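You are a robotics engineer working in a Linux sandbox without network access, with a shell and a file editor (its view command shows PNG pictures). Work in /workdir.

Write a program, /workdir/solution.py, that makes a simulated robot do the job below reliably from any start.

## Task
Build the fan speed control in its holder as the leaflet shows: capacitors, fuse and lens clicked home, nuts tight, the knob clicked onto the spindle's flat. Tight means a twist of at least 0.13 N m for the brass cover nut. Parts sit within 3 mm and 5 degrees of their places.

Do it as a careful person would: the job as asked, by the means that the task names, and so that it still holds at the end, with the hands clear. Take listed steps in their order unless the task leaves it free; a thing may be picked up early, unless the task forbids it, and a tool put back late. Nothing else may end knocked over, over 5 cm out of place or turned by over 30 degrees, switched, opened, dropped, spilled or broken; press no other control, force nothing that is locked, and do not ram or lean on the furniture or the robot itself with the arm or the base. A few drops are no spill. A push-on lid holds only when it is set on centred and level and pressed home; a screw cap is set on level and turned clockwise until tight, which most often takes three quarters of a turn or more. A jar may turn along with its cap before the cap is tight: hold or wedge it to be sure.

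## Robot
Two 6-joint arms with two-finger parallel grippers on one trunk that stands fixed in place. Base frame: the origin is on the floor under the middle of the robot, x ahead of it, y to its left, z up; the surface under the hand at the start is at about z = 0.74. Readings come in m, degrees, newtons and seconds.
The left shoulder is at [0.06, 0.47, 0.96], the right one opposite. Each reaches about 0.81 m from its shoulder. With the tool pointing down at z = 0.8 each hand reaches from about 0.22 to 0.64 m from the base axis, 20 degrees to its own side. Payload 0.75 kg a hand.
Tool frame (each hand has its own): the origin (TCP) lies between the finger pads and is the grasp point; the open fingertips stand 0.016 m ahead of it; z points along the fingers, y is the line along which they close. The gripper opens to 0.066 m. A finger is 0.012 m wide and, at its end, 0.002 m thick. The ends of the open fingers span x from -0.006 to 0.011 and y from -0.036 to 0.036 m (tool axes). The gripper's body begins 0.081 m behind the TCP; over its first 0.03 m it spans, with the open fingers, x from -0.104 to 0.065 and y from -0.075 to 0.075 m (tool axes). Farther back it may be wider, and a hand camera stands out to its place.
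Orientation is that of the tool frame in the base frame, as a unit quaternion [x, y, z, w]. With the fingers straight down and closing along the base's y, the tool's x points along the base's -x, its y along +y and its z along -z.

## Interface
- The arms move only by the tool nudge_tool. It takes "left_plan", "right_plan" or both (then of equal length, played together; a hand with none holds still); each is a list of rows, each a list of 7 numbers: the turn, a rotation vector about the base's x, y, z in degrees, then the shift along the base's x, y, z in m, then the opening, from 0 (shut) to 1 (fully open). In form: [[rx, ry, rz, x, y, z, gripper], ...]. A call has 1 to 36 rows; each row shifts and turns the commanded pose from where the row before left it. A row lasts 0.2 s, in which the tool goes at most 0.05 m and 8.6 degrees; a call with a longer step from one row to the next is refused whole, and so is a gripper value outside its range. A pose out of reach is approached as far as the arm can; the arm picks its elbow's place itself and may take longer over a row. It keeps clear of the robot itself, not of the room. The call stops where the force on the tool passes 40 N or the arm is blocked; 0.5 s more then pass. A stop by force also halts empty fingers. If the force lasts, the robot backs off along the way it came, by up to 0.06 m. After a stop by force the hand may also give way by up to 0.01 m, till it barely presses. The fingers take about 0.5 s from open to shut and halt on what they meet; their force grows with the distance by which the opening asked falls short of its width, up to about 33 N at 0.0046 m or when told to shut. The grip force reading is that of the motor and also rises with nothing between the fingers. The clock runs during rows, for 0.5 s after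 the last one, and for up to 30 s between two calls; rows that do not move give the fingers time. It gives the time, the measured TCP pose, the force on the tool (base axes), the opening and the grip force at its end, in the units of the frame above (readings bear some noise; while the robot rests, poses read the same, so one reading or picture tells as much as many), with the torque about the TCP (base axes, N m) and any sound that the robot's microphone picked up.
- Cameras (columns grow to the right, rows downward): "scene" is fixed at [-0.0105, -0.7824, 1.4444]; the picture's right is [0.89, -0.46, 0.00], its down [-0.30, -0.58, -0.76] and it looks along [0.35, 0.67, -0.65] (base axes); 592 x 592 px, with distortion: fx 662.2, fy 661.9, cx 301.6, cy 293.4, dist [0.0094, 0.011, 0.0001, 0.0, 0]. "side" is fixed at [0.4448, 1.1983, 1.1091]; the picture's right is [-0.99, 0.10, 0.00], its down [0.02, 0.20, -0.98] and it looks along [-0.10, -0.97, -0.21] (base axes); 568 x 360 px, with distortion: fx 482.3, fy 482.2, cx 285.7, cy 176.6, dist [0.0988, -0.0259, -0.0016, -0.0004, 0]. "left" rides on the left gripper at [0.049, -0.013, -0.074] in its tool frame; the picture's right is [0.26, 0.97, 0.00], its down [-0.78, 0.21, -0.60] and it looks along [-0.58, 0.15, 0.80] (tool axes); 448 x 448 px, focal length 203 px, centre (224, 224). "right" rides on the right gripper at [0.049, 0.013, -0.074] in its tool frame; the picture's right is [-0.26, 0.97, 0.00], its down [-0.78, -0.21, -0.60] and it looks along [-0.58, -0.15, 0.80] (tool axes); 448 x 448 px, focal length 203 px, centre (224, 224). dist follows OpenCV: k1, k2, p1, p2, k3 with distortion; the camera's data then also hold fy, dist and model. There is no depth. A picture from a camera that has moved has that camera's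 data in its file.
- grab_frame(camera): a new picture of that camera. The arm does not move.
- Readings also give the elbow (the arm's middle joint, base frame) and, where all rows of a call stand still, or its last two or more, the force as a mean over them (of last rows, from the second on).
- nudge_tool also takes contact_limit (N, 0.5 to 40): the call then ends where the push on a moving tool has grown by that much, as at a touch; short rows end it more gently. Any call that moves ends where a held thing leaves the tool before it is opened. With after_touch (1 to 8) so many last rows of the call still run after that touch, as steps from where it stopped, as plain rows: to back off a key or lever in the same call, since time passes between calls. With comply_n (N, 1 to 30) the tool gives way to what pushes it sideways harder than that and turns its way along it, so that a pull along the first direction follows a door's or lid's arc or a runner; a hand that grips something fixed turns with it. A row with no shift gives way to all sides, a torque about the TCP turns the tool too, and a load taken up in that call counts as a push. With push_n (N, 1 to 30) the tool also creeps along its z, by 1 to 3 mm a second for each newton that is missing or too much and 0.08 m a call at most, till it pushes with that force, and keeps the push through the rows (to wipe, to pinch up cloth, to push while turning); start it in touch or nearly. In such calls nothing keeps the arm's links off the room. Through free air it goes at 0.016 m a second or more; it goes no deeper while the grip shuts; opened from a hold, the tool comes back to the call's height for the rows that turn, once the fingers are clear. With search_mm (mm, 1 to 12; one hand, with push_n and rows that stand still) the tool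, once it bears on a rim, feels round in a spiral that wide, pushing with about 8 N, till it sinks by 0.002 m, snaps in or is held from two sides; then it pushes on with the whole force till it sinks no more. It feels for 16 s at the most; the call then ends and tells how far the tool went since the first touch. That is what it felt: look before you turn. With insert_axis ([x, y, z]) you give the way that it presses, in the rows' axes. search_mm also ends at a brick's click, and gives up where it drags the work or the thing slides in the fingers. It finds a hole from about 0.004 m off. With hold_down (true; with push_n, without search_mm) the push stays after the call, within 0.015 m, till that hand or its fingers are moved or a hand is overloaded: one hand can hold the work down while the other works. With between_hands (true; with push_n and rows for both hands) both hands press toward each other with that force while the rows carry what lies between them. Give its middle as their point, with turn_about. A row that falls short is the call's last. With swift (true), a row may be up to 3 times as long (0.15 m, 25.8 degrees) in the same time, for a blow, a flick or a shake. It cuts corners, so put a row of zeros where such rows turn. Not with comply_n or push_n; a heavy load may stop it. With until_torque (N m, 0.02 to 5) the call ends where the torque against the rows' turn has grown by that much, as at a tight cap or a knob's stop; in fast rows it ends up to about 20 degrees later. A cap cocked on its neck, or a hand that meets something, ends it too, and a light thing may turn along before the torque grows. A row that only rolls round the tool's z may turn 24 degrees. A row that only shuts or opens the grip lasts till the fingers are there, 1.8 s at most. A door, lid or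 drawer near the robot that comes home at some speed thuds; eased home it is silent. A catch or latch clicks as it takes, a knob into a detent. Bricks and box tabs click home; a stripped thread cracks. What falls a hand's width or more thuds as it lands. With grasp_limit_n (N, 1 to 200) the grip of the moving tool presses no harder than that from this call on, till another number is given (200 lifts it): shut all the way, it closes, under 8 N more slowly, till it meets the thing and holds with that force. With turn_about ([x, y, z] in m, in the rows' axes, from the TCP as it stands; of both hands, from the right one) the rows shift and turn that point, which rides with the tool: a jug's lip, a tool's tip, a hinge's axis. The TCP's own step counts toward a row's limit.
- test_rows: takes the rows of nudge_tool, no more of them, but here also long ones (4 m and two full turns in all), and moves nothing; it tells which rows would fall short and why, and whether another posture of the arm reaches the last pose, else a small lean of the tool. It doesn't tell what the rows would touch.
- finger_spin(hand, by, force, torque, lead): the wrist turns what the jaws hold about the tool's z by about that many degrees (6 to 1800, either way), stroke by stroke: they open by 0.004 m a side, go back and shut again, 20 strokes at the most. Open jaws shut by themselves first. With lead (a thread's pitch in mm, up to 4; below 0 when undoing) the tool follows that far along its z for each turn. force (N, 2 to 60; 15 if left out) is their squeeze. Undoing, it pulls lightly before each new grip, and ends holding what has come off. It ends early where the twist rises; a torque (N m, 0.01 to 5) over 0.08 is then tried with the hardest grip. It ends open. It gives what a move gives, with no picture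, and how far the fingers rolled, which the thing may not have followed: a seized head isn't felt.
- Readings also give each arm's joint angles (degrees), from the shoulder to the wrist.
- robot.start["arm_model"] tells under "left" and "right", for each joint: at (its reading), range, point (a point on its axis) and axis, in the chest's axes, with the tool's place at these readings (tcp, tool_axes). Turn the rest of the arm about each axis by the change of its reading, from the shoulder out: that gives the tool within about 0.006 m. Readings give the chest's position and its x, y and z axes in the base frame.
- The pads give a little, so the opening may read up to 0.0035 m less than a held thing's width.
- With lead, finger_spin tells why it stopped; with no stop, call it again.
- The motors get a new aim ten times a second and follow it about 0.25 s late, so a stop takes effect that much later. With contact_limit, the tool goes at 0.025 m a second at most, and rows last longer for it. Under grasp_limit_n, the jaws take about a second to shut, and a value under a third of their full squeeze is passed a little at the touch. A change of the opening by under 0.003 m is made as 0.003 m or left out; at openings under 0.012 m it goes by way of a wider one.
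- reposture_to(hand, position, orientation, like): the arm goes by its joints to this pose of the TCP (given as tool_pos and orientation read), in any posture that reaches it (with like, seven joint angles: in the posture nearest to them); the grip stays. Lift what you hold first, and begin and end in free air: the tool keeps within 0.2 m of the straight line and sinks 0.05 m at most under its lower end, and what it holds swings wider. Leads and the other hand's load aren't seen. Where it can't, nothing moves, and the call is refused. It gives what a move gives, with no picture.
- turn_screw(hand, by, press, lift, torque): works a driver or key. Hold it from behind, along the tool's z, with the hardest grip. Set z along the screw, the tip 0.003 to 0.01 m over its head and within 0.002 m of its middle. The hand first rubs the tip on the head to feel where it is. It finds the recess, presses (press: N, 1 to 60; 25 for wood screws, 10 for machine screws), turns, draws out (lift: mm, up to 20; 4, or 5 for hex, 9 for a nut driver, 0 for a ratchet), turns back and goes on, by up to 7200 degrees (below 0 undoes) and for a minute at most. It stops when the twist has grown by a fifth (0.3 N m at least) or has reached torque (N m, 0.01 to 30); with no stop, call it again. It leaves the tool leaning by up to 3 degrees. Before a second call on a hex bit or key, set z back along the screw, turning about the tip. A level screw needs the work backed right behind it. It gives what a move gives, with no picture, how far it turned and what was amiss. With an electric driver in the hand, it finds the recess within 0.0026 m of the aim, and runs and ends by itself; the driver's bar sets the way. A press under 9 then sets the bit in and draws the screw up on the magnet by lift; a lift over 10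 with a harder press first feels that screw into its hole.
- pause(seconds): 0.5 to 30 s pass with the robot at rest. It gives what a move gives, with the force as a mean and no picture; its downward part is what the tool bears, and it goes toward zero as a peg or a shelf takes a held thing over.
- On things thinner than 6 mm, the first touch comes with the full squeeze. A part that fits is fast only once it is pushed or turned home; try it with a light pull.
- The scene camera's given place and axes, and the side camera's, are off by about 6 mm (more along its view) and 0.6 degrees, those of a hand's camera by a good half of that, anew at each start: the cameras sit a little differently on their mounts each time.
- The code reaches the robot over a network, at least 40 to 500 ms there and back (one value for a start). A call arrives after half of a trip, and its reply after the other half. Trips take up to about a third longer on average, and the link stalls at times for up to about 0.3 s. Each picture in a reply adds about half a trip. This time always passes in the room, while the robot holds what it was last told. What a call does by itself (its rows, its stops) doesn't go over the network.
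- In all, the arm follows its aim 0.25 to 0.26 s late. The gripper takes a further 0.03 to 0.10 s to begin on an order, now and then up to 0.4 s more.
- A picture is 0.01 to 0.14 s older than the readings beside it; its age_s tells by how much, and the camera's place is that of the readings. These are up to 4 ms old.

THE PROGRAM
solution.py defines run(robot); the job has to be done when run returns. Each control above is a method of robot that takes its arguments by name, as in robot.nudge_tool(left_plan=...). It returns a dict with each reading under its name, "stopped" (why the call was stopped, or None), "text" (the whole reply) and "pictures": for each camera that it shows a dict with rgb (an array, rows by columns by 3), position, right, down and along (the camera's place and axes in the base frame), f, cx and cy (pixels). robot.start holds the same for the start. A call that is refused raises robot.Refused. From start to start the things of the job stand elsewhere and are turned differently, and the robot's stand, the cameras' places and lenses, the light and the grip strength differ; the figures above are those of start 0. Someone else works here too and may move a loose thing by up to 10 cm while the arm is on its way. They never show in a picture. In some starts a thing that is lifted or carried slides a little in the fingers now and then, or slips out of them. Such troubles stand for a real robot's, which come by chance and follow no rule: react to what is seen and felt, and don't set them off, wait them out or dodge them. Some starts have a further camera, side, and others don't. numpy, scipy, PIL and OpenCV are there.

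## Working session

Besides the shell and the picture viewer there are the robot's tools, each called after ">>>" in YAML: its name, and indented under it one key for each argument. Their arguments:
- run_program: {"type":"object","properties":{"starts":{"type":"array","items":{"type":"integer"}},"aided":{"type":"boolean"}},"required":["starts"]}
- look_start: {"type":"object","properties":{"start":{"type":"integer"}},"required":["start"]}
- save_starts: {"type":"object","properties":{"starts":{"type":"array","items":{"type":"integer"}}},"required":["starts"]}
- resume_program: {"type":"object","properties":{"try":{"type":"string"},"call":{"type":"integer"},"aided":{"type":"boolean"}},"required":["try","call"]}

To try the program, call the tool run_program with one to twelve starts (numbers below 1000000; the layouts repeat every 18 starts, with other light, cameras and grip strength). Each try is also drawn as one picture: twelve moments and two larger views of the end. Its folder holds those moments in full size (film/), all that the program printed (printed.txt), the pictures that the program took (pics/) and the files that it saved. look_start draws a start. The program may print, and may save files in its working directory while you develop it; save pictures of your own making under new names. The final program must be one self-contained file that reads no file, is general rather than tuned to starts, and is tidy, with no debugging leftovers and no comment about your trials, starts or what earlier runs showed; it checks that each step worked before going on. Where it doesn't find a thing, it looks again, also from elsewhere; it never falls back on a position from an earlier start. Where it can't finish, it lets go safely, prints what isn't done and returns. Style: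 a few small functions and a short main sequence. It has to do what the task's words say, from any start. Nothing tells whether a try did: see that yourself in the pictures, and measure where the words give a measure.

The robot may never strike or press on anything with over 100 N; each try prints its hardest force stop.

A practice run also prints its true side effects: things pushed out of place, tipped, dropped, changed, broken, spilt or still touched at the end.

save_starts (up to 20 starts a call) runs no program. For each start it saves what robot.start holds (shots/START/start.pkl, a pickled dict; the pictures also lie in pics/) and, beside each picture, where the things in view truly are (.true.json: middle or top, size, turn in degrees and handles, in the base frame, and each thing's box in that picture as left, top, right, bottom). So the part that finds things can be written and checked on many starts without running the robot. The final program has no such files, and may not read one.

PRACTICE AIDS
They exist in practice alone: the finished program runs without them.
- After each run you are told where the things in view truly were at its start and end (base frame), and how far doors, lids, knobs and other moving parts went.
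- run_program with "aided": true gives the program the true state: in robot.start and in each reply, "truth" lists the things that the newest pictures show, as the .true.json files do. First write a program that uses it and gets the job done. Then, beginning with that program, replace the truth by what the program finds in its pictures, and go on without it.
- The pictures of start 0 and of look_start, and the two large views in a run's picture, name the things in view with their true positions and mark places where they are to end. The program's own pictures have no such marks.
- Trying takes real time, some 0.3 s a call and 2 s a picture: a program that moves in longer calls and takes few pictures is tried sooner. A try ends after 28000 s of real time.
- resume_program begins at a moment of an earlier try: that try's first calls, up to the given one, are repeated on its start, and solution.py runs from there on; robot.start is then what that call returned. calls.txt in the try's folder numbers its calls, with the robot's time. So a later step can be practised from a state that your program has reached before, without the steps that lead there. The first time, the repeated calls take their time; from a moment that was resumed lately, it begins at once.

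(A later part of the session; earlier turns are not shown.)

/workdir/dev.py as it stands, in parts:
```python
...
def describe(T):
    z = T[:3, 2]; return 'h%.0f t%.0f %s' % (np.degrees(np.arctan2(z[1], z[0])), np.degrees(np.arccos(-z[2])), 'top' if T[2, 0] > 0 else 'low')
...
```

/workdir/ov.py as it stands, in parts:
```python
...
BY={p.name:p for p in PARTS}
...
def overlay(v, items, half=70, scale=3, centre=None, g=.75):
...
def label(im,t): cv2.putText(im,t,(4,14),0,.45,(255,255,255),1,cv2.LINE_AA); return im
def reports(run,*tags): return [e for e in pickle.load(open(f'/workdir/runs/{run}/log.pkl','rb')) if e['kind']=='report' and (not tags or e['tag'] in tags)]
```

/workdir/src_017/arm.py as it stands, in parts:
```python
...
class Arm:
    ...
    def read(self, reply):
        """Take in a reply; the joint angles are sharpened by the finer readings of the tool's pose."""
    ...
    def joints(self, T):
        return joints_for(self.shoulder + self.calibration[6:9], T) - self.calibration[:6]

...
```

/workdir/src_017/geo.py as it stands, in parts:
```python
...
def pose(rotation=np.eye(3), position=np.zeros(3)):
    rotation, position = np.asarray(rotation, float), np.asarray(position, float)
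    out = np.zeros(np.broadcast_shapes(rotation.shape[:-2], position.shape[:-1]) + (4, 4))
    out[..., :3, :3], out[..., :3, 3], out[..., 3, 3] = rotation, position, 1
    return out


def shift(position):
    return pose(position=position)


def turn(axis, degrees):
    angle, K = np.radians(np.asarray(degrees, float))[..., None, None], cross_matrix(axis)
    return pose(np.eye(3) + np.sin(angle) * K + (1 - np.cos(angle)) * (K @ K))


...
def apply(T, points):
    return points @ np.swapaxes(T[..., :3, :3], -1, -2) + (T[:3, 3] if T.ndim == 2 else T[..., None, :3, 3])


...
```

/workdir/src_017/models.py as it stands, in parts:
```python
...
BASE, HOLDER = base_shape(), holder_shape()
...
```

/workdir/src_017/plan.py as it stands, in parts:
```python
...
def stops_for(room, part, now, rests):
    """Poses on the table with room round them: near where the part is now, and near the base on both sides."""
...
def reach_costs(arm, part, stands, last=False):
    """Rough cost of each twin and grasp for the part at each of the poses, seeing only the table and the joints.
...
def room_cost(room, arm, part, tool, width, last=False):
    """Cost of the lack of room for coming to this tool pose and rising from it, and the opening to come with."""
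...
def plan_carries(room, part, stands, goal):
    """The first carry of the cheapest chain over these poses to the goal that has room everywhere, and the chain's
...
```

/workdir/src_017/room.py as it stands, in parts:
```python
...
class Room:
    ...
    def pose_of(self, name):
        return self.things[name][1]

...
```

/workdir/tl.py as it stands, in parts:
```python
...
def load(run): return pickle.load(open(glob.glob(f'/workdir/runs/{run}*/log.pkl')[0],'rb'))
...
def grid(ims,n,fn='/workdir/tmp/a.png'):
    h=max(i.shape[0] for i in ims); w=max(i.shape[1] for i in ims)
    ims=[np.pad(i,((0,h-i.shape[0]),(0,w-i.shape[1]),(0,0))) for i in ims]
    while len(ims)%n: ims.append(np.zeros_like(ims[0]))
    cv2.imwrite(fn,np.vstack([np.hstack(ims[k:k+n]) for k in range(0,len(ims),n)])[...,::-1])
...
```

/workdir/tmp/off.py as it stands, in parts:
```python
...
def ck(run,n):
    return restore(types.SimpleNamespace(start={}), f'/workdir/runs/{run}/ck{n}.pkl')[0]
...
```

```bash
cd /workdir && w(){ awk -v a=$2 -v b=$3 '$1+0>=a && $1+0<=b' runs/017_start$1/printed.txt | grep -v -E "assembly|^[0-9.]+ \('SET" | cut -c1-150 | sed 's/  */ /g'; }; w 4 875 1060; echo; w 12 370 450 | grep -v stroke
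```

```text
 877 CK 297 done fuse
 887 inspect contact disc 3 0.84 1.06
 887 off contact disc 204.2 -20.26 114.63
 887 carry contact disc left 56.2 h94 t23 top h-20 t23 top True
 896 approach contact disc 0.88 [ 0.32 -0.49 0.25 0. 0. 0.09]
 901 stroke [ 0.21 -0.42 -3.69 0.16 0.32 -0.32]
 904 stroke [ 0.74 -1.27 0.6 -0.02 0.13 -0.11]
 908 stroke [ 1.04 -0.68 0.84 0.2 -0.07 0. ]
 911 stroke [-0.95 -0.13 1.74 0.4 0.33 0.21]
 914 stroke [ 0.24 -0.14 -0.93 0.45 0.08 -0.22]
 916 gripped 52.2 56.2
 918 SETBACK the fingers missed the contact disc
 918 CK 313 setback
 929 inspect contact disc 3 0.84 1.06
 929 off contact disc 204.15 -19.97 113.67
 929 carry contact disc left 56.2 h23 t15 top h-90 t15 top True
 937 approach contact disc 0.9 [-0.24 -0.19 0.02 0. 0. -0.07]
 942 stroke [-1.08 1.56 -3.59 0.33 0.29 -0.11]
 945 stroke [-0.54 0.27 -0.61 -0.11 -0.04 -0.04]
 946 gripped 52.2 56.2
 948 SETBACK the fingers missed the contact disc
 948 CK 327 setback
 959 inspect contact disc 3 0.8 0.95
 959 off contact disc 203.31 -20.41 113.65
 959 carry contact disc left 56.2 h64 t15 low h-50 t15 low True
 971 approach contact disc 0.84 [-0.16 -0.06 0.4 0.04 -0.02 -0.01]
 976 stroke [-0.1 -0.11 -3.01 -0.05 0.06 0.11]
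 979 stroke [ 0.43 -0.27 -1.04 0.05 0.07 -0.09]
 981 gripped 52.2 56.2
 983 SETBACK the fingers missed the contact disc
 983 CK 341 setback
 998 inspect contact disc 3 0.84 1.07
 998 off contact disc 205.79 -19.81 118.96
 998 carry contact disc left 56.2 h59 t30 top h-60 t30 top True
 1007 approach contact disc 0.89 [ 0.19 -0.71 0.04 0. 0. -0.06]
 1011 stroke [-0.04 0.54 -3.79 0.24 0.3 -0.03]
 1015 stroke [ 0.08 -0.48 -0.11 -0.03 0.19 0.26]
 1016 gripped 52.5 56.2
 1018 load contact disc 1 [0.12 0.82 0.82] [ 3.98 0.17 2.01 -1.68 0. 4.27]
 1037 load contact disc 0 [0.8 0.86 0.86] [-0. -0. -0. -0. -0. 0.]
 1042 stroke [ 1.78 -1.64 -1.09 -0.23 -0.38 -0.11]
 1045 stroke [ 0.19 0.13 -0.64 0.28 0.39 0.17]
 1045 load contact disc 0 [0.81 0.86 0.86] [-0. 0. -0. -0. -0. 0.]
 1051 peck [0. 0.] [-0.69 0.55 5.47 -0.14 -0.22 -0.13] [-2.2 2.4 1.7]
 1053 lowered 7.5 3.76 [-2.8 2.1 1.8]
 1055 lowered 10.0 1.36 [-2. 1.5 2.5]
 1057 lowered 12.5 0.99 [-0.1 0.8 5.4]
 1059 press 5 1.06 [-0.2 1.5 9.4]

 370 CK 139 done blue capacitor
 382 inspect yellow capacitor 3 0.75 0.98
 382 carry yellow capacitor right 20.9 h50 t38 top h-0 t52 low False
 403 approach yellow capacitor 0.03 [ 2.26 1.25 0.04 0. 0. -0.68]
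 403 SETBACK the yellow capacitor is not where it was
 403 CK 148 setback
 413 inspect yellow capacitor 3 0.33 0.46
 413 carry yellow capacitor right 11.4 h-37 t45 low h88 t45 top True
 427 approach yellow capacitor 0.37 [ 0.65 0.19 0.03 0. -0. -1.23]
 446 gripped 0.0 11.4
 448 SETBACK the fingers missed the yellow capacitor
 448 CK 164 setback
```

```bash
cd /workdir && cat ov.py | head -70; cat tl.py; cat tmp/off.py; cat tmp/t3.py
```

```text
import pickle, numpy as np, sys, cv2
exec(open('/workdir/solution.py').read().split('import pickle, time')[0])
from tl import grid, gam, up
BY={p.name:p for p in PARTS}
def mkview(v):
    h=v['hand']; return View(v['pic'], v['camera'], fingers_at(h['tool'], h['width'], FINGER_MASKS), v['colour'])
def overlay(v, items, half=70, scale=3, centre=None, g=.75):
    view=mkview(v) if isinstance(v,dict) else v
    c=view.project(apply(items[0][1], items[0][0].middle) if centre is None else centre)
    x0,y0=np.clip(np.int32(c-half),0,448-2*half)
    im=up(gam(np.uint8(view.rgb),g)[y0:y0+2*half,x0:x0+2*half],scale).copy()
    for (shape,T),col in zip(items,((0,255,255),(255,0,255),(0,255,0),(255,128,0))):
        for p in seen_edges(view,shape,T)[1]:
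            cv2.circle(im,tuple(np.int32(((p-[x0,y0]+.5)*scale-.5)*16)),14,col,-1,cv2.LINE_AA,4)
    return im
def label(im,t): cv2.putText(im,t,(4,14),0,.45,(255,255,255),1,cv2.LINE_AA); return im
def reports(run,*tags): return [e for e in pickle.load(open(f'/workdir/runs/{run}/log.pkl','rb')) if e['kind']=='report' and (not tags or e['tag'] in tags)]
import pickle,cv2,numpy as np,glob
np.set_printoptions(suppress=True,linewidth=200,precision=4)
def load(run): return pickle.load(open(glob.glob(f'/workdir/runs/{run}*/log.pkl')[0],'rb'))
def pics(run,tag=None): return [e for e in load(run) if e['kind']=='pic' and (tag is None or e['tag']==tag)]
def grid(ims,n,fn='/workdir/tmp/a.png'):
    h=max(i.shape[0] for i in ims); w=max(i.shape[1] for i in ims)
    ims=[np.pad(i,((0,h-i.shape[0]),(0,w-i.shape[1]),(0,0))) for i in ims]
    while len(ims)%n: ims.append(np.zeros_like(ims[0]))
    cv2.imwrite(fn,np.vstack([np.hstack(ims[k:k+n]) for k in range(0,len(ims),n)])[...,::-1])
def up(im,s): return cv2.resize(im,None,fx=s,fy=s,interpolation=cv2.INTER_CUBIC)
def gam(im,g=0.7): return (255*(im/255.)**g).astype(np.uint8)
import sys, types
src=open('/workdir/solution.py').read()
exec(src)
from tl import grid, gam, up
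BY={p.name:p for p in PARTS}
def ck(run,n):
    return restore(types.SimpleNamespace(start={}), f'/workdir/runs/{run}/ck{n}.pkl')[0]
def topview(room, fn='/workdir/tmp/a.png', extra=(), c=(.5,0), half=.3, px=900):
    g=np.linspace(half,-half,px); P=np.dstack([*np.meshgrid(g+c[0],g+c[1],indexing='ij'),np.full((px,px),.74)]).reshape(-1,3)
    eye=np.r_[c,30.]
    d,p=cast([t for n,t in room.things.items() if n not in ('wall',)]+list(extra),eye,unit(P-eye))
    pal=np.array([(90,130,90),(200,160,100),(90,60,50),(30,120,60),(220,30,30),(230,200,30),(30,60,220),(250,250,250),(190,150,50),(150,150,160),(20,20,20),(240,230,190),(70,70,70),(200,200,200),(0,0,0)],np.uint8)
    cv2.imwrite(fn,pal[p].reshape(px,px,3)[...,::-1])
exec(open('tmp/off.py').read())
import glob, time, json
def report(*a, **k): pass
KEY={'blue capacitor':'blue film','yellow capacitor':'yellow film','red capacitor':'red film','fuse':'fuse','contact disc':'disc','spindle':'spindle','spring':'spring','cover':'cream','near nut':'nut','far nut':'nut','lens':'lens','knob':'knob'}
class Fake:
    def __init__(s,k): s.start=pickle.load(open(f'/workdir/shots/{k}/start.pkl','rb'))
def layout(k,rng):
    room=Room(Fake(k)); tr=json.load(open(f'/workdir/shots/{k%18}/pics/000_scene.true.json'))['things']
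    get=lambda n:[t for t in tr if n in t['name']]
    b=get('control base')[0]['centre']; room.things['base']=(FIXTURE,shift([*b[:2],BASE_Z]))
    l=get('leaflet')
    if l: l=l[0]['centre']; room.things['leaflet']=(LEAFLET,shift([l[0]-.062,l[1],.74]))
    room.things['wall']=(WALL,shift([b[0]+.09,0,.74]))
    t=get('board')[0]; room.things['tray']=(TRAY,shift([*t['centre'][:2],TRAY_Z])@turn(Z,t['yaw']+90))
    g=CHART; room.inland=np.minimum(g[...,0]-b[0]+.17,np.minimum(g[...,1]-b[1]+.55,.55-g[...,1]))
    for p in PARTS:
        ts=get(KEY[p.name])
        if len(ts)<=(p.name=='far nut'): continue
        t=ts[p.name=='far nut']
        z=.752 if t['foot_top_z'][0]>.749 else .74
        rest=p.rests[0] if (t['tilt']>60)==(p.rests[0][2,2]<.5) or len(p.rests)==1 else p.rests[1]
        yaw=t['yaw']+90+180*rng.integers(2) if p.name=='cover' else rng.uniform(0,360)
        c=np.r_[t['centre'][:2],z]
        for n in range(300):
            T=p.resting(turn(Z,yaw)@rest,c+np.r_[rng.normal(size=2)*n*1e-4,0])
            if min(sh.distance(apply(inverse(U)@T,p.shape.skin_points)).min() for sh,U in room.things.values())>-2e-4: break
        room.things[p.name]=(p.shape,T)
    return room
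def go(room, arm, T):
    q=arm.joints(T); ok=room.route(arm,q) is not None; arm.q=q; return '' if ok else ' NOROUTE'
def simulate(room):
    B=room.pose_of('base'); print(B[:2,3])
    for a in room.arms: a.q=a.joints(hand_pose([.26,.42*a.sign,1.02],-15*a.sign))
    for p in PARTS:
        if p.name in room.things:
            t=time.time(); out=[]
            for n in range(5):
                riders=lying_on(room,p); q=p
                c=None if riders else next_carry(room,p,B@p.place)
                if c is None:
                    for q in riders or [p,*loose_beside(room,p,.025)]:
                        c=any_carry(room,q)
                        if c: break
                    else: out.append('FAIL'); break
                    out.append('ASIDE '+q.name)
                a=c.arm; a.opening=max(c.opening,.045); r=go(room,a,c.pick@shift(-BACK_OFF*Z))
                a.q=a.joints(shift(lift_for(q)*Z)@c.pick); a.load=(q.shape,inverse(c.grasp)); a.width=c.width; del room.things[q.name]
                try: target=c.target if c.target is not None else free_stop(room,a,q)
                except Setback: out.append('NOSTOP'); a.load=None; break
                r+=go(room,a,shift((q.entry+.0245 if c.last else .025)*Z)@target@c.grasp)
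                if c.last and n<1 and '-s' in sys.argv:
                    try: free_stop(room,a,q)
                    except Setback: r+=' nostop'
                a.load=None; a.q=a.joints(target@c.grasp@shift(-BACK_OFF*Z))
                out.append(f'{c.arm.side[0]} w{c.width*1e3:.0f}+{(c.opening-c.width)*1e3:.0f} [{describe(c.pick)}]>[{describe(target@c.grasp)}]'+(' q2=%.0f'%c.arm.joints(target@c.grasp)[2] if c.last else '')+r)
                room.things[q.name]=(q.shape,target)
                if c.last: break
            else: out.append('FAIL')
            room.things[p.name]=(p.shape,B@p.place)
            if p in NUTS:
                try: a,tools=sweep_for(room,p); out.append('sweep %s %d %s'%(a.side[0],len(tools)*5,describe(tools[0])))
                except Setback: out.append('FAIL sweep')
            print(p.name[:8].ljust(8),'%.1fs'%(time.time()-t),' | '.join(out),flush=True)
        room.things[p.name]=(p.shape,B@p.place); room.fitted.add(p.name)
for arg in sys.argv[1:]:
    if arg[0]=='-': continue
    print('==',arg,end=' ')
    if '_' in arg:
        n=[l.split()[2] for l in open(f'runs/{arg}/printed.txt') if 'CK' in l and 'known' in l][0]
        simulate(ck(arg,n))
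    else: simulate(layout(int(arg),np.random.default_rng(int(arg))))
```

```bash
cd /workdir && grep -h gripped runs/017_*/printed.txt | awk '{print $4, $3-$4}' | sort -n | awk '{a[$1]=a[$1]" "sprintf("%.1f",$2)} END{for(k in a) print k, a[k]}' | sort -n | cut -c1-150; grep -h " inspect " runs/017_*/printed.txt | awk '{print $3, $(NF-1)}' | sort -k1,1 -k2n | awk '{a[$1]=a[$1]" "$2} END{for(k in a) print k, a[k]}' | cut -c1-130;  grep -h " approach " runs/017_*/printed.txt | sed 's/\[.*//' | awk '{print $3, $NF}' | sort -k1,1 -k2n | awk '{a[$1]=a[$1]" "$2} END{for(k in a) print k, a[k]}' | cut -c1-100
cat > tmp/v1.py <<'EOF'
from ov import *
R=[e for e in reports('017_start12','inspect','approach') if 380<e['t']<470]
ims=[]
for e in R:
    for v in e['views']: ims.append(label(overlay(v,[(BY[e['part']].shape,e['T'])],half=110,scale=1),'%s %d'%(e['tag'],e['t'])))
grid(ims,6)
EOF
./py tmp/v1.py
```

```text
5.8  -1.1 -1.2 -1.2 -1.2 -1.2 -1.2 -1.2 -1.2 -1.2 -1.2 -1.2 -1.2 -1.2 -1.2 -1.2 -1.3 -1.3 -1.3
11.4  -0.5 -0.5 -0.5 -0.5 -0.5 -0.5 -0.5 -0.5 -0.5 -11.4
12.6  -0.8 -0.9 -1.1 -1.4 -1.4 -1.4
15.8  -0.9
17.6  -1.0 -1.1 -1.1 -1.2 -1.3 -1.4 -1.4 -1.4
20.9  -0.9 -1.0 -1.1 -1.1 -1.1 -1.1 -1.1 -1.1 -1.2
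24.0  -0.6
25.6  -0.8 -0.8 -0.8 -0.8
25.7  -0.7 -0.7 -0.9 -0.9 -0.9 -0.9 -0.9 -0.9 -0.9
29.8  -1.0 -1.1
33.6  -0.6 -0.6 -0.6 -0.7 -0.7 -0.7 -0.7 -0.7 -0.7 -0.7 -0.7 -0.7 -0.7 -0.7 -0.7 -0.7 -0.8 -0.8 -0.8 -0.8 -0.8 -0.8 -0.9 -1.0 -1.0
33.7  -0.7 -0.7 -0.7 -0.7 -0.9 -0.9 -0.9 -0.9 -0.9 -1.0 -1.0 -1.1 -1.1
53.6  -0.1 -0.1 -0.3 -0.3 -0.5 -1.1 0.0 0.0
56.2  -1.3 -1.6 -1.6 -2.1 -3.1 -3.7 -3.7 -3.7 -4.0 -4.0 -4.0
spindle  0.53 0.61 0.63 0.65 0.68 0.68 0.69 0.69 0.69 0.69 0.7 0.7 0.7 0.7 0.7 0.72 0.72 0.74
near  0.24 0.58 0.6 0.62 0.64 0.65 0.65 0.65 0.65 0.66 0.66 0.66 0.66 0.66 0.67 0.67 0.68 0.68 0.69 0.69 0.69 0.7 0.7 0.71 0.71 0.
red  0.63 0.64 0.65 0.65 0.67 0.69 0.74 0.74 0.75 0.78
yellow  0.33 0.52 0.65 0.7 0.71 0.71 0.72 0.73 0.73 0.73 0.74 0.74 0.75 0.75 0.75 0.76 0.76 0.76 0.8 0.8
far  0.61 0.67
lens  0.67
spring  0.28 0.43 0.45 0.57 0.6 0.6 0.64 0.65 0.67
fuse  0.59 0.61 0.63 0.64 0.65 0.65 0.66 0.66 0.66 0.67 0.68 0.7 0.71 0.71 0.71 0.72 0.72 0.73 0.77
cover  0.21 0.5 0.62 0.63 0.72 0.77 0.79 0.79 0.82
contact  0.59 0.65 0.65 0.77 0.78 0.8 0.8 0.82 0.82 0.84 0.84 0.84
blue  0.61 0.62 0.62 0.63 0.63 0.64 0.64 0.65 0.65 0.65 0.65 0.66 0.67 0.68 0.71 0.71 0.72 0.72 0.73 0.74 0.75 0.76 0.76 0.76 0.79
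spindle  0.59 0.62 0.62 0.62 0.64 0.64 0.65 0.65 0.65 0.66 0.66 0.68 0.68 0.71 0.71 0.73 0.75 0.81
near  0.51 0.58 0.63 0.64 0.71 0.71 0.79
red  0.63 0.73 0.76 0.78 0.81 0.81 0.83 0.85 0.85
yellow  0.03 0.37 0.6 0.62 0.63 0.66 0.72 0.73 0.74 0.74 0.75 0.77 0.77 0.77 0.79 0.8 0.8 0.8 0.81 0
far  0.56 0.68
lens  0.66
spring  0.46 0.46 0.55 0.58 0.59 0.67
fuse  0.59 0.65 0.66 0.66 0.67 0.68 0.69 0.72 0.72 0.73 0.73 0.75 0.76 0.77 0.77 0.77 0.78 0.79 0.81
cover  0.71 0.73 0.75 0.77 0.77 0.78 0.8 0.84
contact  0.8 0.82 0.82 0.84 0.87 0.87 0.88 0.88 0.88 0.89 0.9
blue  0.62 0.63 0.63 0.63 0.63 0.65 0.65 0.65 0.66 0.66 0.67 0.67 0.7 0.71 0.72 0.73 0.75 0.77 0.77 
```

View /workdir/tmp/a.png

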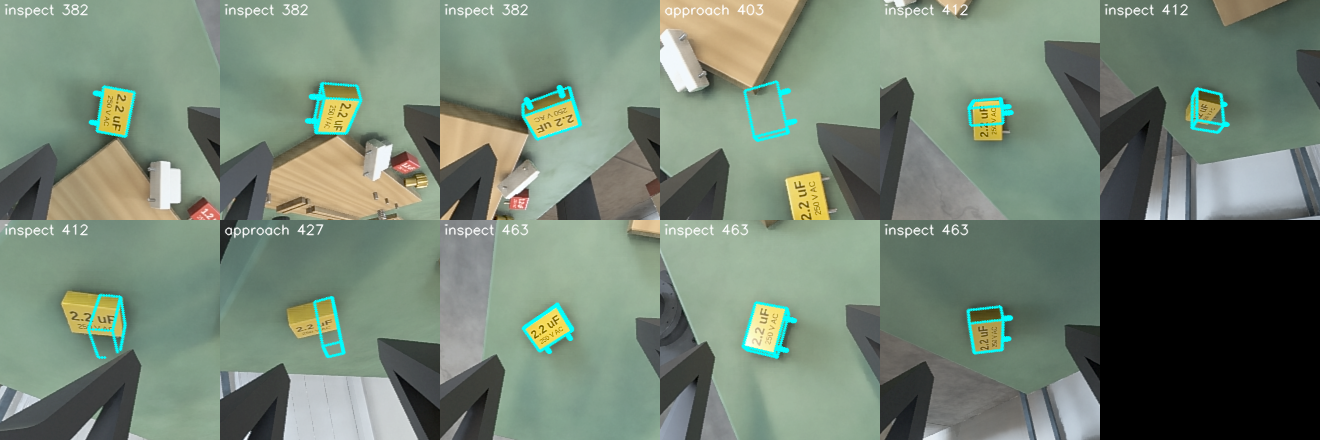

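```bash
cd /workdir && w(){ awk -v a=$2 -v b=$3 '$1+0>=a && $1+0<=b' runs/017_start$1/printed.txt | grep -v -E "assembly|stroke|^[0-9.]+ \('SET" | cut -c1-150 | sed 's/  */ /g'; }; grep -h "go home" runs/017_start{3,8,12}/printed.txt | grep -v "('"; w 12 520 795 | cut -c1-100 | head -64
```

```text
Setback: the fuse does not go home.
  956 SETBACK the fuse does not go home
Setback: the yellow capacitor does not go home.
  711 SETBACK the yellow capacitor does not go home
Setback: the far nut does not go home.
 2599 SETBACK the far nut does not go home
Setback: the yellow capacitor does not go home.
  790 SETBACK the yellow capacitor does not go home
 533 inspect yellow capacitor 3 0.76 0.6
 533 carry yellow capacitor right 11.4 h89 t38 top h88 t53 low True
 546 approach yellow capacitor 0.73 [-0.54 -0.24 -0.04 0. -0.01 2.32]
 564 gripped 10.9 11.4
 567 load yellow capacitor 1 [0.67 0.68 0.69] [ 0.05 0.07 0.02 -0.15 -0. 0.07]
 580 load yellow capacitor 1 [0.33 0.6 0.6 ] [-0.72 0.32 -0.36 -0.05 -0. 0.04]
 587 load yellow capacitor 0 [0.56 0.55 0.54] [-0. 0. -0. -0. -0. -0.]
 593 peck [0. 0.] [ 1.53 0.53 2.36 -0.95 -0.96 -0.58] [1.8 1.5 1.8]
 595 lowered 7.5 1.66 [-1.4 -0.9 4.2]
 597 lowered 8.5 1.67 [-2.4 -3.8 5.2]
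 599 press 8 1.78 [-3.8 -2.5 10. ]
 601 press 15 1.87 [ 4.9 2.2 16. ]
 603 press 19 1.6 [-5.1 -1.5 19.9]
 605 press 23 1.5 [ 1.6 -0.3 22.8]
 607 press 27 1.29 [ 2.9 1.3 26.1]
 614 peck [-0. 0.] [-3.7 1.7 0.73 -1.1 -0.84 0.1 ] [-10.9 -5.8 4.2]
 616 lowered 7.5 0.74 [-7.1 -4. 4. ]
 618 lowered 8.5 0.72 [-2.8 0.4 4.3]
 620 press 8 0.97 [-1.7 -0.3 10. ]
 622 press 15 0.98 [-0.5 -0.9 15.3]
 624 press 19 0.97 [-4.1 -2.8 21. ]
 626 press 23 0.89 [ 5.5 1.3 24.4]
 628 press 27 0.99 [ 6.6 2. 27.5]
 636 peck [ 0. -0.] [ 1.91 0.87 6.12 -0.94 -1.56 -0.7 ] [-1.6 0. 4.7]
 641 peck [0. 0.] [-0.7 -0.11 6.44 -1.18 -1.43 -0.38] [-5.7 -2.9 5.3]
 643 press 8 6.44 [-7.2 -2.5 11. ]
 645 press 15 6.34 [-7.9 -3.8 17.3]
 652 peck [-0.59 -0.1 ] [-0.63 -1.04 6.01 -1.3 -1.62 0.05] [-6.8 -3.7 3.4]
 654 press 8 5.58 [-3.4 -2. 9.2]
 656 press 15 5.48 [-0.3 -0.3 14.4]
 663 peck [ 0.61 -0.39] [-0.18 -1.14 6.61 -1.36 -1.43 -0.06] [-4.3 -2.7 4.5]
 665 press 8 5.3 [-3.5 -2.2 8.6]
 667 press 15 5.2 [-5.3 -3.1 17.4]
 674 peck [-0.22 0.81] [-0.66 1.18 8.18 -0.91 -1.36 -0.12] [3.5 1.6 2.3]
 676 press 8 8.18 [-2.3 -1.7 9. ]
 678 press 15 6.63 [-5.3 -3.8 15.7]
 686 peck [-0.44 -0.85] [-0.58 -1.77 8.1 -1.47 -1.55 -0.03] [-11. -4.9 5.3]
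 688 press 8 6.29 [-6.5 -3.2 9.3]
 690 press 15 5.78 [-2.6 -1.1 13.6]
 697 peck [1.01 0.37] [ 0.8 -1. 7.45 -1.23 -1.71 -0.18] [-2. -0.2 2.1]
 702 peck [-1.11 0.46] [-1.7 -1. 6.98 -1.16 -1.34 0.39] [-7.6 -3.9 2.8]
 707 peck [ 0.56 -1.2 ] [ 1.22 -1.97 8.16 -1.33 -1.96 -0.21] [2.8 1.5 1.4]
 709 press 8 7.23 [-9.2 -4.9 9.7]
 711 press 15 7.32 [-5.2 -3.8 16.2]
 718 peck [0.43 1.37] [ 0.45 -0.29 7.25 -0.91 -1.33 0.19] [-13.1 -7.4 4.7]
 724 peck [-1.35 -0.78] [-1.15 -1.2 8.5 -0.9 -1.19 0.04] [-3.4 -2.5 3.4]
 726 press 8 6.69 [-7.8 -3.1 7.7]
 728 press 15 5.8 [ 1.7 0.7 13.2]
 735 peck [ 1.64 -0.36] [-0.33 -0.99 8.12 -1.16 -1.2 0.26] [-10.6 -5.6 4.7]
 740 peck [-1.03 1.47] [-0.06 1.32 12.15 -0.18 -1.45 0.32] [1.8 1.4 2.3]
 742 press 8 7.23 [-10.6 -6.7 9.8]
 744 press 15 7.32 [-4.9 -3.9 16.2]
 751 peck [-0.25 -1.9 ] [ 3.29 -7.82 9.1 -0.61 -1.14 -0.51] [-2.9 -1.2 2.1]
 756 peck [1.56 1.31] [-0.72 1.22 8.5 -0.27 -1.1 0.49] [-8.4 -4.1 2.3]
 762 peck [-2.16 0.09] [-2.67 0.46 8.74 -0.3 -0.93 0.55] [-7.1 -4.1 1.9]
 764 press 8 7.22 [-4.2 -3.7 7.8]
 766 press 15 7.32 [-4. -2.1 13.2]
 773 peck [ 1.61 -1.61] [ 2.94 -3.9 11.5 -0.38 -1.3 -0.43] [-3.5 0.2 0.7]
 778 peck [-0.1 2.4] [-0.88 3.06 13.28 0.14 -1.14 0.17] [-1.6 -0.9 2. ]
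 780 press 8 1.33 [-0.2 -0.6 4.4]
 782 press 15 1.44 [-6.2 -4.4 13.1]
 784 press 19 1.33 [-1.1 -1.8 15.7]
 786 press 23 1.35 [-0.8 -1.2 19.6]
 788 press 27 1.16 [ 8.2 4. 19.4]
```

```bash
cd /workdir && cat > tmp/e1.py <<'EOF'
import glob,re
for f in sorted(glob.glob('runs/017_start*/printed.txt')):
    cur=None
    for l in open(f):
        w=l.split()
        if len(w)<2: continue
        if w[1]=='carry' and w[-1]=='True' and w[2] in('blue','yellow','red','fuse'): cur=[f[14:16],w[0],' '.join(w[2:3]+w[-9:-1]),0,[]]
        elif cur and w[1]=='peck': cur[3]+=1; h=re.findall(r'\[(.*?)\]',l)[1].split(); cur[4].append('|%.1f'%float(h[2]))
        elif cur and w[1]=='press': cur[4].append('%s:%.1f'%(w[2],float(w[3])))
        elif cur and w[1]=='SOUND': cur[4].append('SNAP')
        elif cur and w[1] in('CK',): print(*cur[:4],' '.join(cur[4])[:130]); cur=None
EOF
./py tmp/e1.py
```

```text
0/ 323 blue right 33.6 h90 t53 low h-0 t38 top 1 |4.6 8:2.8 SNAP 15:-0.6
0/ 586 yellow left 11.4 h-168 t37 low h-90 t52 top 7 |7.8 8:7.8 15:7.6 |7.3 8:7.3 15:7.3 |7.3 8:7.2 15:7.2 |7.2 8:7.0 15:6.8 |7.0 8:6.9 15:6.7 |7.3 8:7.0 15:6.9 |7.3 8:5.5 SNAP 15:2.3
0/ 872 red right 25.7 h120 t38 top h-0 t52 low 2 |5.0 |5.4 8:4.4 15:2.4 SNAP 19:-0.1
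0/ 1033 fuse left 33.7 h-120 t45 low h-90 t45 top 6 |8.1 |8.6 |8.9 |8.9 |8.6 8:8.6 15:8.2 |8.7 8:7.4 SNAP 15:2.5
1/ 298 blue left 33.6 h-92 t53 low h0 t38 top 3 |6.9 |6.1 |6.3 8:3.2 SNAP 15:0.6
1/ 484 yellow left 11.4 h-1 t53 low h-90 t38 top 3 |5.8 |5.7 8:4.8 15:4.6 |6.6 8:4.7 SNAP 15:0.1
1/ 645 red left 25.7 h-14 t38 low h0 t52 top 2 |4.6 8:4.5 15:4.2 |5.6 8:4.1 15:3.4 19:3.2 SNAP 23:-1.0
1/ 833 fuse left 25.6 h-91 t53 low h-90 t38 top 3 |3.5 8:3.2 15:2.9 19:1.3 23:-0.2 27:-1.4 |4.3 |4.2 8:3.0 15:2.6 SNAP 19:-1.8
12 294 blue right 33.6 h-44 t46 low h0 t45 top 2 |6.4 |7.2 8:6.1 15:5.0 SNAP
12 413 yellow right 11.4 h-37 t45 low h88 t45 top 0 
12 533 yellow right 11.4 h89 t38 top h88 t53 low 20 |2.4 8:1.8 15:1.9 19:1.6 23:1.5 27:1.3 |0.7 8:1.0 15:1.0 19:1.0 23:0.9 27:1.0 |6.1 |6.4 8:6.4 15:6.3 |6.0 8:5.6 15:5.5 |6.6 8:5.3 
12 825 yellow right 11.4 h-60 t45 low h88 t45 top 3 |5.0 8:4.6 15:4.6 |5.4 |5.0 8:4.1 SNAP 15:-0.1
12 923 red right 25.7 h18 t37 top h0 t52 low 3 |6.0 |5.6 |5.9 8:3.8 SNAP 15:0.1
12 1221 fuse left 25.6 h-106 t37 top h-90 t52 low 11 |7.2 |5.6 |6.0 8:5.4 15:5.0 |5.9 8:5.1 15:4.8 |6.0 8:4.8 15:4.6 |6.2 8:5.1 15:4.7 |5.9 |6.4 |5.8 |6.0 8:5.8 15:5.3 |6.9 8:4.0 SNAP
16 305 blue left 33.6 h1 t53 low h0 t38 top 5 |6.0 |6.1 |6.5 |6.1 8:5.2 15:4.9 |6.2 8:3.2 SNAP 15:-0.3
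16 506 yellow right 11.4 h60 t45 low h90 t45 top 3 |7.4 |6.7 8:6.7 15:6.5 |6.7 8:5.8 SNAP 15:1.1
16 603 red right 25.7 h117 t37 low h0 t52 top 3 |8.1 |8.0 8:7.6 15:7.6 |8.0 8:7.2 SNAP 15:3.0
16 839 fuse left 33.7 h45 t37 top h-90 t52 low 2 |5.6 |5.5 8:4.5 15:2.2 SNAP 19:-0.3
3/ 308 blue right 33.6 h135 t45 low h1 t45 top 1 |6.0 8:5.5 SNAP 15:0.7
3/ 467 yellow right 11.4 h-165 t45 low h91 t45 top 3 |5.3 |5.2 |5.2 8:3.3 SNAP 15:-0.9
3/ 553 red right 25.7 h-155 t37 top h1 t52 low 2 |5.1 |5.3 8:4.4 SNAP 15:-0.2
3/ 698 fuse left 25.6 h-89 t53 low h-89 t38 top 20 |6.3 |6.5 |7.1 8:5.5 15:5.3 |6.4 8:5.7 15:5.5 |6.3 8:6.1 15:5.9 |6.2 8:6.0 15:5.8 |0.9 8:0.9 15:0.9 19:0.8 23:0.7 27:0.5 |6.4 8:6.
3/ 1078 fuse left 25.6 h-90 t53 low h-89 t38 top 6 |5.3 8:5.1 15:5.0 |5.2 |5.1 8:4.8 15:4.7 |5.0 |5.2 8:4.8 15:4.7 |5.1 8:4.7 SNAP 15:-0.3
4/ 296 blue left 33.6 h-90 t52 low h0 t38 top 1 |6.0 8:5.6 SNAP 15:0.7
4/ 476 yellow right 11.4 h1 t45 low h90 t45 top 3 |6.2 |6.8 |7.4 8:5.5 SNAP 15:0.8
4/ 564 red left 25.7 h41 t38 low h0 t52 top 5 |5.8 8:5.2 15:5.2 |5.6 8:4.7 15:4.6 |5.8 |5.9 8:5.4 15:5.3 |6.0 8:3.9 SNAP 15:0.3
4/ 772 fuse left 33.7 h-104 t45 low h-90 t45 top 6 |4.6 |5.8 |6.8 |6.3 8:5.9 15:5.9 |5.9 8:5.2 15:5.1 |5.5 8:3.5 SNAP 15:0.2
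8/ 223 blue right 33.6 h125 t53 low h-0 t38 top 1 |4.6 8:3.5 15:3.2 SNAP 19:-1.3
8/ 450 yellow left 11.4 h4 t38 low h-90 t52 top 24 |6.8 8:6.6 15:6.5 |7.2 |6.7 8:6.5 15:6.4 |6.6 8:6.4 15:6.2 |7.1 8:6.6 15:6.4 |6.4 |7.1 |6.9 8:6.8 15:6.7 |7.0 |8.4 8:6.8 15:6.4 |7
8/ 750 yellow left 11.4 h45 t30 top h-90 t60 low 2 |5.8 |5.6 8:5.0 15:2.2 SNAP 19:-0.3
8/ 831 red right 25.7 h-118 t38 low h-0 t52 top 5 |5.5 |5.7 |6.3 8:5.4 15:5.1 |5.8 |5.9 8:4.8 15:2.8 SNAP 19:0.2
8/ 1007 fuse left 33.7 h-90 t54 low h-90 t45 top 1 |6.6 8:4.6 SNAP 15:1.6
```

```bash
cd /workdir && cat > tmp/v1.py <<'EOF'
from ov import *
ims=[]
for run,a,b in (('017_start12',575,590),('017_start3',725,760),('017_start8',480,520)):
    R=[e for e in reports(run,'load','assembly') if a<e['t']<b][-4:]
    for l,s in zip(R[::2],R[1::2]):
        print(run,l['t'],l['words'][2:],s['words'][1:])
        ims.append(label(overlay(l['views'][0],[(BY[l['part']].shape,l['T']),(BASE,s['T'])],half=110,scale=2),'%s %d'%(run,l['t'])))
grid([ims[k] for k in (0,2,4,1,3,5)],3)
EOF
./py tmp/v1.py
```

```text
017_start12 579.5 (1, array([0.3299, 0.6012, 0.6037]), array([-0.7172,  0.3161, -0.3561, -0.0544, -0.0001,  0.0422])) (np.float64(0.5885226745993346), array([-0.5934,  0.6674, -0.3849,  0.0028, -0.003 ,  0.1736]))
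017_start12 587.2 (0, array([0.5628, 0.5488, 0.5426]), array([-0.0002,  0.0003, -0.0001, -0.0001, -0.    , -0.    ])) (np.float64(0.5364286483353988), array([-0.1692,  0.0157, -0.0822, -0.005 ,  0.0306,  0.3923]))
017_start3 734.6 (0, array([0.4299, 0.5203, 0.543 ]), array([ 0.0013, -0.    ,  0.0007, -0.    , -0.0001,  0.    ])) (np.float64(0.45055876552636753), array([ 0.2726, -0.4348, -0.5565,  0.013 , -0.0088,  0.5008]))
017_start3 745.4 (1, array([0.4854, 0.5979, 0.6097]), array([ 0.2958, -0.0523,  0.1498,  0.1203,  0.0002, -0.3237])) (np.float64(0.42929340047253983), array([-0.2213, -0.5577, -0.1809,  0.0088, -0.0478,  0.8212]))
017_start8 494.3 (1, array([0.4686, 0.6959, 0.7282]), array([ 0.6634, -0.1236,  0.348 ,  0.1132,  0.    ,  0.1032])) (np.float64(0.7027205654952052), array([ 0.2224, -0.1833, -0.2827,  0.0253, -0.0035,  0.4978]))
017_start8 504.8 (0, array([0.725 , 0.7223, 0.749 ]), array([-0.0001,  0.    , -0.0001,  0.    ,  0.    ,  0.    ])) (np.float64(0.6893694785047322), array([ 0.5155, -0.3926, -0.5333,  0.0391,  0.003 ,  0.368 ]))
```

View /workdir/tmp/a.png

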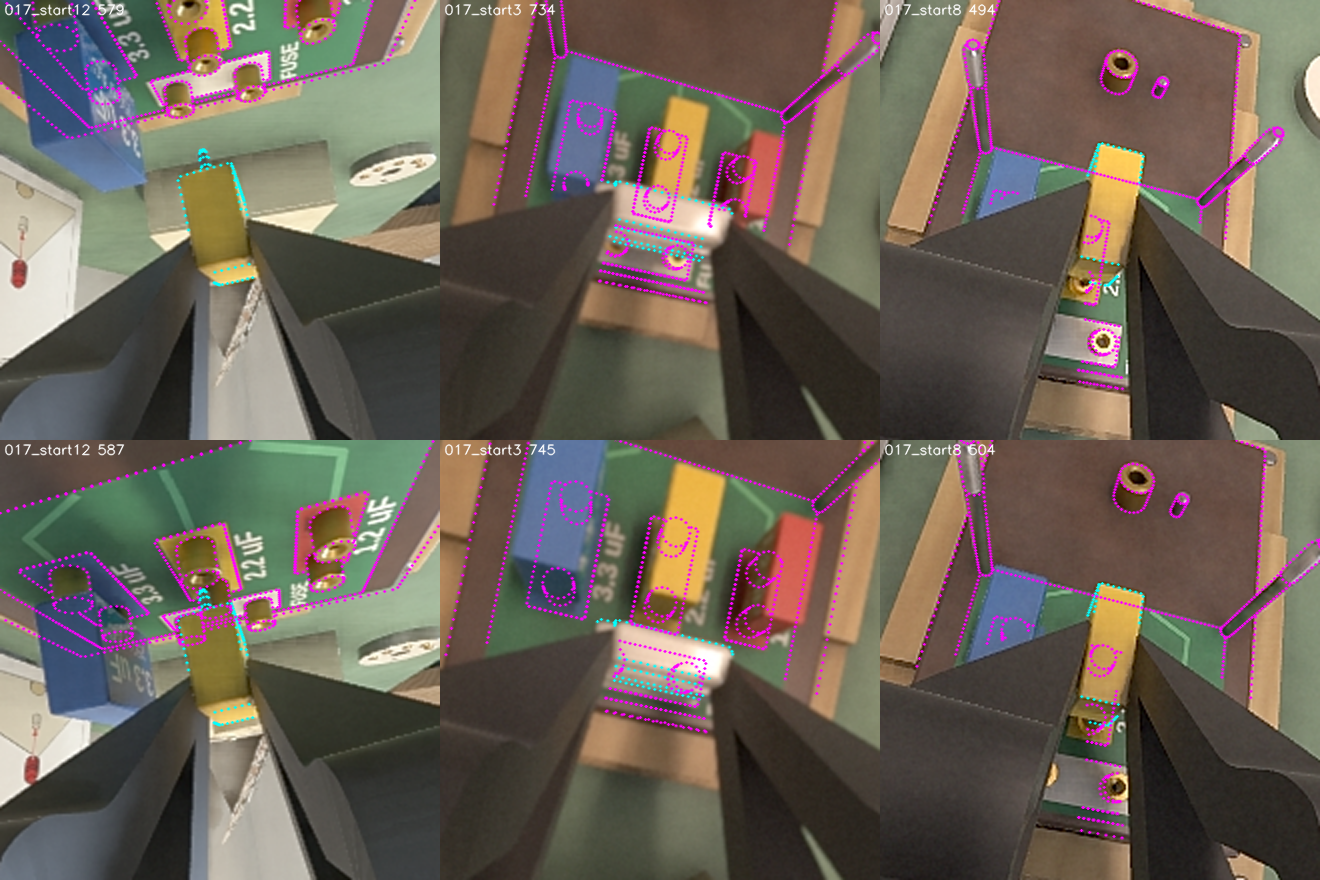

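```bash
cd /workdir && timeout 500 ./py tmp/t3.py 017_start13 017_start1 2>&1 | cut -c1-260; grep -E " carry spindle| put |off spindle" runs/017_start1/printed.txt | head -12 | cut -c1-120
```

```text
== 017_start13 [ 0.5657 -0.0139]
blue cap 33.7s ASIDE blue capacitor | r w34+20 [h83 t0 low]>[h-87 t0 top] | ASIDE blue capacitor | r w34+20 [h-135 t8 top]>[h-135 t8 top] | ASIDE blue capacitor | r w34+20 [h-135 t8 top]>[h-135 t8 top] | ASIDE blue capacitor | r w34+20 [h-135 t8 top]>[h-135 t8
yellow c 24.7s r w30+20 [h-144 t0 low]>[h-135 t0 top] | r w21+20 [h-45 t37 top]>[h-0 t53 low] | l w11+20 [h-90 t45 low]>[h-87 t45 top] q2=40
red capa 3.4s r w26+20 [h26 t23 low]>[h105 t23 low] | l w26+20 [h-75 t37 low]>[h1 t52 top] q2=61
fuse     4.8s r w34+20 [h-169 t15 top]>[h90 t15 top] | l w34+20 [h-90 t37 top]>[h-89 t52 low] q2=49
contact  2.1s r w56+10 [h-17 t37 top]>[h91 t38 top] q2=43
spindle  0.7s r w6+20 [h-44 t37 top]>[h76 t38 top] q2=58
spring   2.4s r w13+20 [h45 t30 top]>[h16 t30 top] q2=57
cover    3.2s l w54+12 [h-112 t23 top]>[h-0 t23 top] | r w54+12 [h-0 t38 top]>[h1 t38 top] q2=57
near nut 1.1s r w18+13 [h86 t30 low]>[h76 t60 top] q2=79 | sweep r 110 h95 t35 low
far nut  0.8s r w18+20 [h-145 t30 top]>[h61 t60 low] q2=60 | sweep r 35 h55 t40 low
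lens     1.5s r w16+20 [h76 t45 top]>[h31 t45 top] q2=46
knob     13.0s r w31+20 [h76 t23 top]>[h135 t22 top] | r w31+20 [h-35 t38 top]>[h11 t38 top] q2=64
== 017_start1 [0.5636 0.031 ]
blue cap 6.7s r w34+20 [h-104 t22 top]>[h90 t23 top] | l w34+20 [h-90 t52 low]>[h0 t38 top] q2=56
yellow c 24.8s l w21+20 [h-124 t30 top]>[h-90 t60 low] | l w11+20 [h0 t52 low]>[h-90 t38 top] q2=54
red capa 4.1s r w26+20 [h169 t8 top]>[h-15 t8 top] | l w26+20 [h-15 t37 low]>[h0 t52 top] q2=80
fuse     2.4s r w34+13 [h-60 t30 top]>[h90 t30 top] | l w26+20 [h-90 t52 low]>[h-90 t38 top] q2=60
contact  0.5s l w56+10 [h55 t38 top]>[h-20 t38 top] q2=50
spindle  4.2s r w6+20 [h88 t60 low]>[h-22 t36 top] | l w6+13 [h-20 t51 low]>[h-75 t45 top] q2=53
spring   5.4s ASIDE spring | r w16+22 [h19 t30 low]>[h15 t15 low] | r w13+20 [h105 t38 low]>[h15 t52 top] q2=65
cover    0.5s l w54+12 [h-2 t45 top]>[h0 t45 top] q2=37
near nut 1.0s r w18+7 [h-53 t30 low]>[h15 t60 top] q2=65 | sweep l 135 h20 t30 low
far nut  9.2s r w18+20 [h33 t22 low]>[h105 t23 low] | l w18+20 [h-75 t30 low]>[h-75 t60 top] q2=58 | sweep l 75 h-5 t40 low
lens     7.3s r w16+20 [h38 t30 top]>[h15 t30 top] | l w16+20 [h0 t30 top]>[h-60 t30 top] q2=63
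knob     15.7s r w31+20 [h13 t23 top]>[h85 t22 top] | r w31+20 [h-25 t38 top]>[h20 t38 top] q2=54
  272 put [ 0.95  1.43  1.95  0.56 -0.6  -0.23]
  465 put [ 0.12 -0.38 -0.12 -0.28  0.22 -0.47]
  628 put [ 0.47  1.12 -0.07 -0.43 -0.13 -0.16]
  807 put [ 0.18 -0.29 -0.33  0.65  0.08 -0.27]
 1023 off spindle 183.77 -10.03 162.24
 1023 carry spindle right 5.8 h88 t60 low h-22 t36 top False
 1064 put [ 0.65  1.5   0.09  0.28 -0.12  0.02]
 1081 off spindle 133.86 -45.82 138.94
 1081 carry spindle left 5.8 h-28 t22 top h-103 t22 top False
 1151 put [ 1.06  0.25 -0.36  0.14  0.24  0.29]
 1165 off spindle 285.21 -45.56 173.2
 1165 carry spindle left 5.8 h165 t5 top h163 t5 top False
```

```bash
cd /workdir && cat > tmp/p1.py <<'EOF'
exec(open('tmp/off.py').read())
def report(*a, **k): pass
run=sys.argv[1]
n=[l.split()[2] for l in open(f'runs/{run}/printed.txt') if 'CK' in l and 'known' in l][0]
room=ck(run,n); p=BY[sys.argv[2]]; goal=room.pose_of('base')@p.place
for a in room.arms: print(a.side,a.calibration[:6],a.calibration[6:9]*1e3)
g,w,c,f=p.grasps
for a in room.arms:
  for lean in (0,5):
    G=shift(goal[:3,3])@turn(Y,-lean)@pose(goal[:3,:3])
    tools=(G@p.twins)[:,None]@g; q=a.joints(tools)
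    rc=reach_costs(a,p,G[None],True)[0]
    ok=(tools[...,2,2]<-.45)&f&(q[...,2]>15)&(q[...,1]<73)&(q[...,4]<125)
    seen=set()
    for t,k in np.argwhere(ok):
        d=(describe(tools[t,k]),round(w[k]*1e3))
        if d in seen: continue
        seen.add(d)
        print(a.side,lean,*d,q[t,k].round(0),'%.1f'%rc[t,k], room_cost(room,a,p,tools[t,k],w[k],True)[0] if np.isfinite(rc[t,k]) else '')
EOF
./py tmp/p1.py 017_start13 'blue capacitor' | sed 's/  */ /g'
```

```text
right [-0.0947 0.1971 -0.3693 1.8764 -0.9553 -0.5451] [-0.0045 0.003 0.3292]
left [ 0.459 0.4253 -0.618 0.1809 -2.1973 -1.1509] [-12.6534 2.039 0.0606]
left 0 h1 t60 low 34 [-51. 69. 46. 71. 48. -95.] 4.7 inf
left 0 h1 t60 top 34 [-52. 69. 47. 72. 48. 83.] inf 
left 0 h1 t52 low 34 [-50. 69. 41. 56. 49. -81.] 4.7 inf
left 0 h1 t52 top 34 [-50. 69. 42. 58. 49. 97.] 3.6 inf
left 0 h1 t45 low 34 [-49. 72. 31. 42. 55. -67.] inf 
left 0 h1 t45 top 34 [-49. 71. 34. 43. 54. 111.] inf 
left 5 h1 t57 low 34 [-51. 69. 45. 66. 48. -91.] 4.5 inf
left 5 h1 t57 top 34 [-51. 69. 46. 67. 48. 87.] inf 
left 5 h1 t50 low 34 [-50. 69. 39. 52. 50. -77.] inf 
left 5 h1 t50 top 34 [-50. 69. 40. 53. 50. 101.] 3.7 inf
left 5 h1 t42 top 34 [-49. 72. 30. 39. 56. 115.] inf 
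left 5 h1 t42 low 34 [-48. 72. 28. 38. 58. -62.] inf 
```

```bash
cd /workdir && cat > tmp/p2.py <<'EOF'
exec(open('tmp/off.py').read())
def report(*a, **k): pass
run='017_start1'
n=[l.split()[2] for l in open(f'runs/{run}/printed.txt') if 'CK' in l and 'disc' in l][0]
room=ck(run,n); p=BY['spindle']; goal=room.pose_of('base')@p.place
L=[e for e in pickle.load(open(f'runs/{run}/log.pkl','rb')) if e.get('tag')=='inspect' and e['part']=='spindle' and e['t']>1050]
_cc=cheapest_chain; last=[]
def cheapest_chain(*a):
    r=_cc(*a); last[:]=[r]; return r
_rc=room_cost; hist=[]
def room_cost(room,arm,part,tool,width,last=False):
    r=_rc(room,arm,part,tool,width,last); hist.append((describe(tool),round(float(r[0]),1),last)); return r
for e in L[:5]:
    T=e['T']; room.things['spindle']=(p.shape,T)
    print('t',e['t'],'pos',T[:3,3]*1e3,'z',T[:3,2],'x',T[:3,0],'low %.1f'%((apply(T,p.shape.corners)[:,2].min()-.74)*1e3))
    hist.clear(); c,cost=plan_carries(room,p,T[None],goal); print('  direct',cost,hist[:6],len(hist))
    st=np.array([T,*stops_for(room,p,T,p.stops)])
    c,cost=plan_carries(room,p,st,goal); print('  chain',cost,last[0][0],len(st),describe(c.pick),describe(c.target@c.grasp),c.target[:3,3]*1e3,c.target[:3,2],c.target[:3,0])
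EOF
./py tmp/p2.py | sed 's/  */ /g; s/np.int64//g' | cut -c1-250
```

```text
t 1080.7 pos [473.4115 -48.5716 748.8534] z [-0.9564 0.2688 -0.1141] x [-0.2467 -0.9528 -0.1769] low -0.8
 direct inf [('h-23 t37 low', 1.5, False), ('h-23 t37 top', 1.5, False), ('h-75 t60 top', inf, np.True_), ('h-75 t60 low', inf, np.True_)] 4
 chain 9.599009 [((1), (26), 0, (101)), ((1), (33), (101), (192))] 192 h-28 t22 top h-103 t22 top [454.1668 220.0423 749.5337] [ 0. 0.9945 -0.1045] [-0.9848 -0.0182 -0.1727]
t 1165.1 pos [454.7481 221.0883 748.932 ] z [-0.0057 0.9941 -0.1085] x [-0.9844 -0.0247 -0.1739] low -0.7
 direct inf [('h-95 t44 low', 1.6, False), ('h-97 t37 low', 1.2, False), ('h-97 t37 top', 1.2, False), ('h-75 t60 top', inf, np.True_), ('h-75 t52 top', inf, np.True_), ('h-75 t37 top', inf, False)] 7
 chain 8.411259 [((1), (21), 0, (89)), ((1), (33), (89), (169))] 169 h165 t5 top h163 t5 top [454.1668 220.0423 749.5337] [ 0. 0.9945 -0.1045] [-0.9848 -0.0182 -0.1727]
t 1220.7 pos [454.0019 221.0568 748.9709] z [ 0.0176 0.9936 -0.1117] x [-0.9841 -0.0025 -0.1775] low -0.7
 direct inf [('h-96 t44 low', 1.6, False), ('h-98 t37 low', 1.3, False), ('h-98 t37 top', 1.2, False), ('h-75 t60 top', inf, np.True_), ('h-75 t52 top', inf, np.True_), ('h-75 t60 low', inf, np.True_)] 6
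 chain 8.400387 [((1), (21), 0, (89)), ((1), (33), (89), (169))] 169 h166 t5 top h163 t5 top [454.1668 220.0423 749.5337] [ 0. 0.9945 -0.1045] [-0.9848 -0.0182 -0.1727]
t 1266.5 pos [453.6731 219.9384 748.7284] z [ 0.0029 0.9938 -0.1109] x [-0.9839 -0.017 -0.178 ] low -0.9
 direct inf [('h-97 t37 low', 1.5, False), ('h-97 t37 top', 1.5, False), ('h-75 t60 top', inf, np.True_), ('h-75 t60 low', inf, np.True_)] 4
 chain 8.4434395 [((1), (21), 0, (89)), ((1), (33), (89), (169))] 169 h166 t5 top h163 t5 top [454.1668 220.0423 749.5337] [ 0. 0.9945 -0.1045] [-0.9848 -0.0182 -0.1727]
t 1311.6 pos [454.2008 220.6992 748.9218] z [-0.0129 0.9937 -0.1111] x [-0.984 -0.0324 -0.1754] low -0.7
 direct inf [('h-95 t44 low', inf, False), ('h-96 t37 low', 1.3, False), ('h-96 t37 top', 1.3, False), ('h-75 t60 top', inf, np.True_), ('h-75 t60 low', inf, np.True_)] 5
 chain 8.417912 [((1), (21), 0, (89)), ((1), (33), (89), (169))] 169 h167 t5 top h163 t5 top [454.1668 220.0423 749.5337] [ 0. 0.9945 -0.1045] [-0.9848 -0.0182 -0.1727]
```

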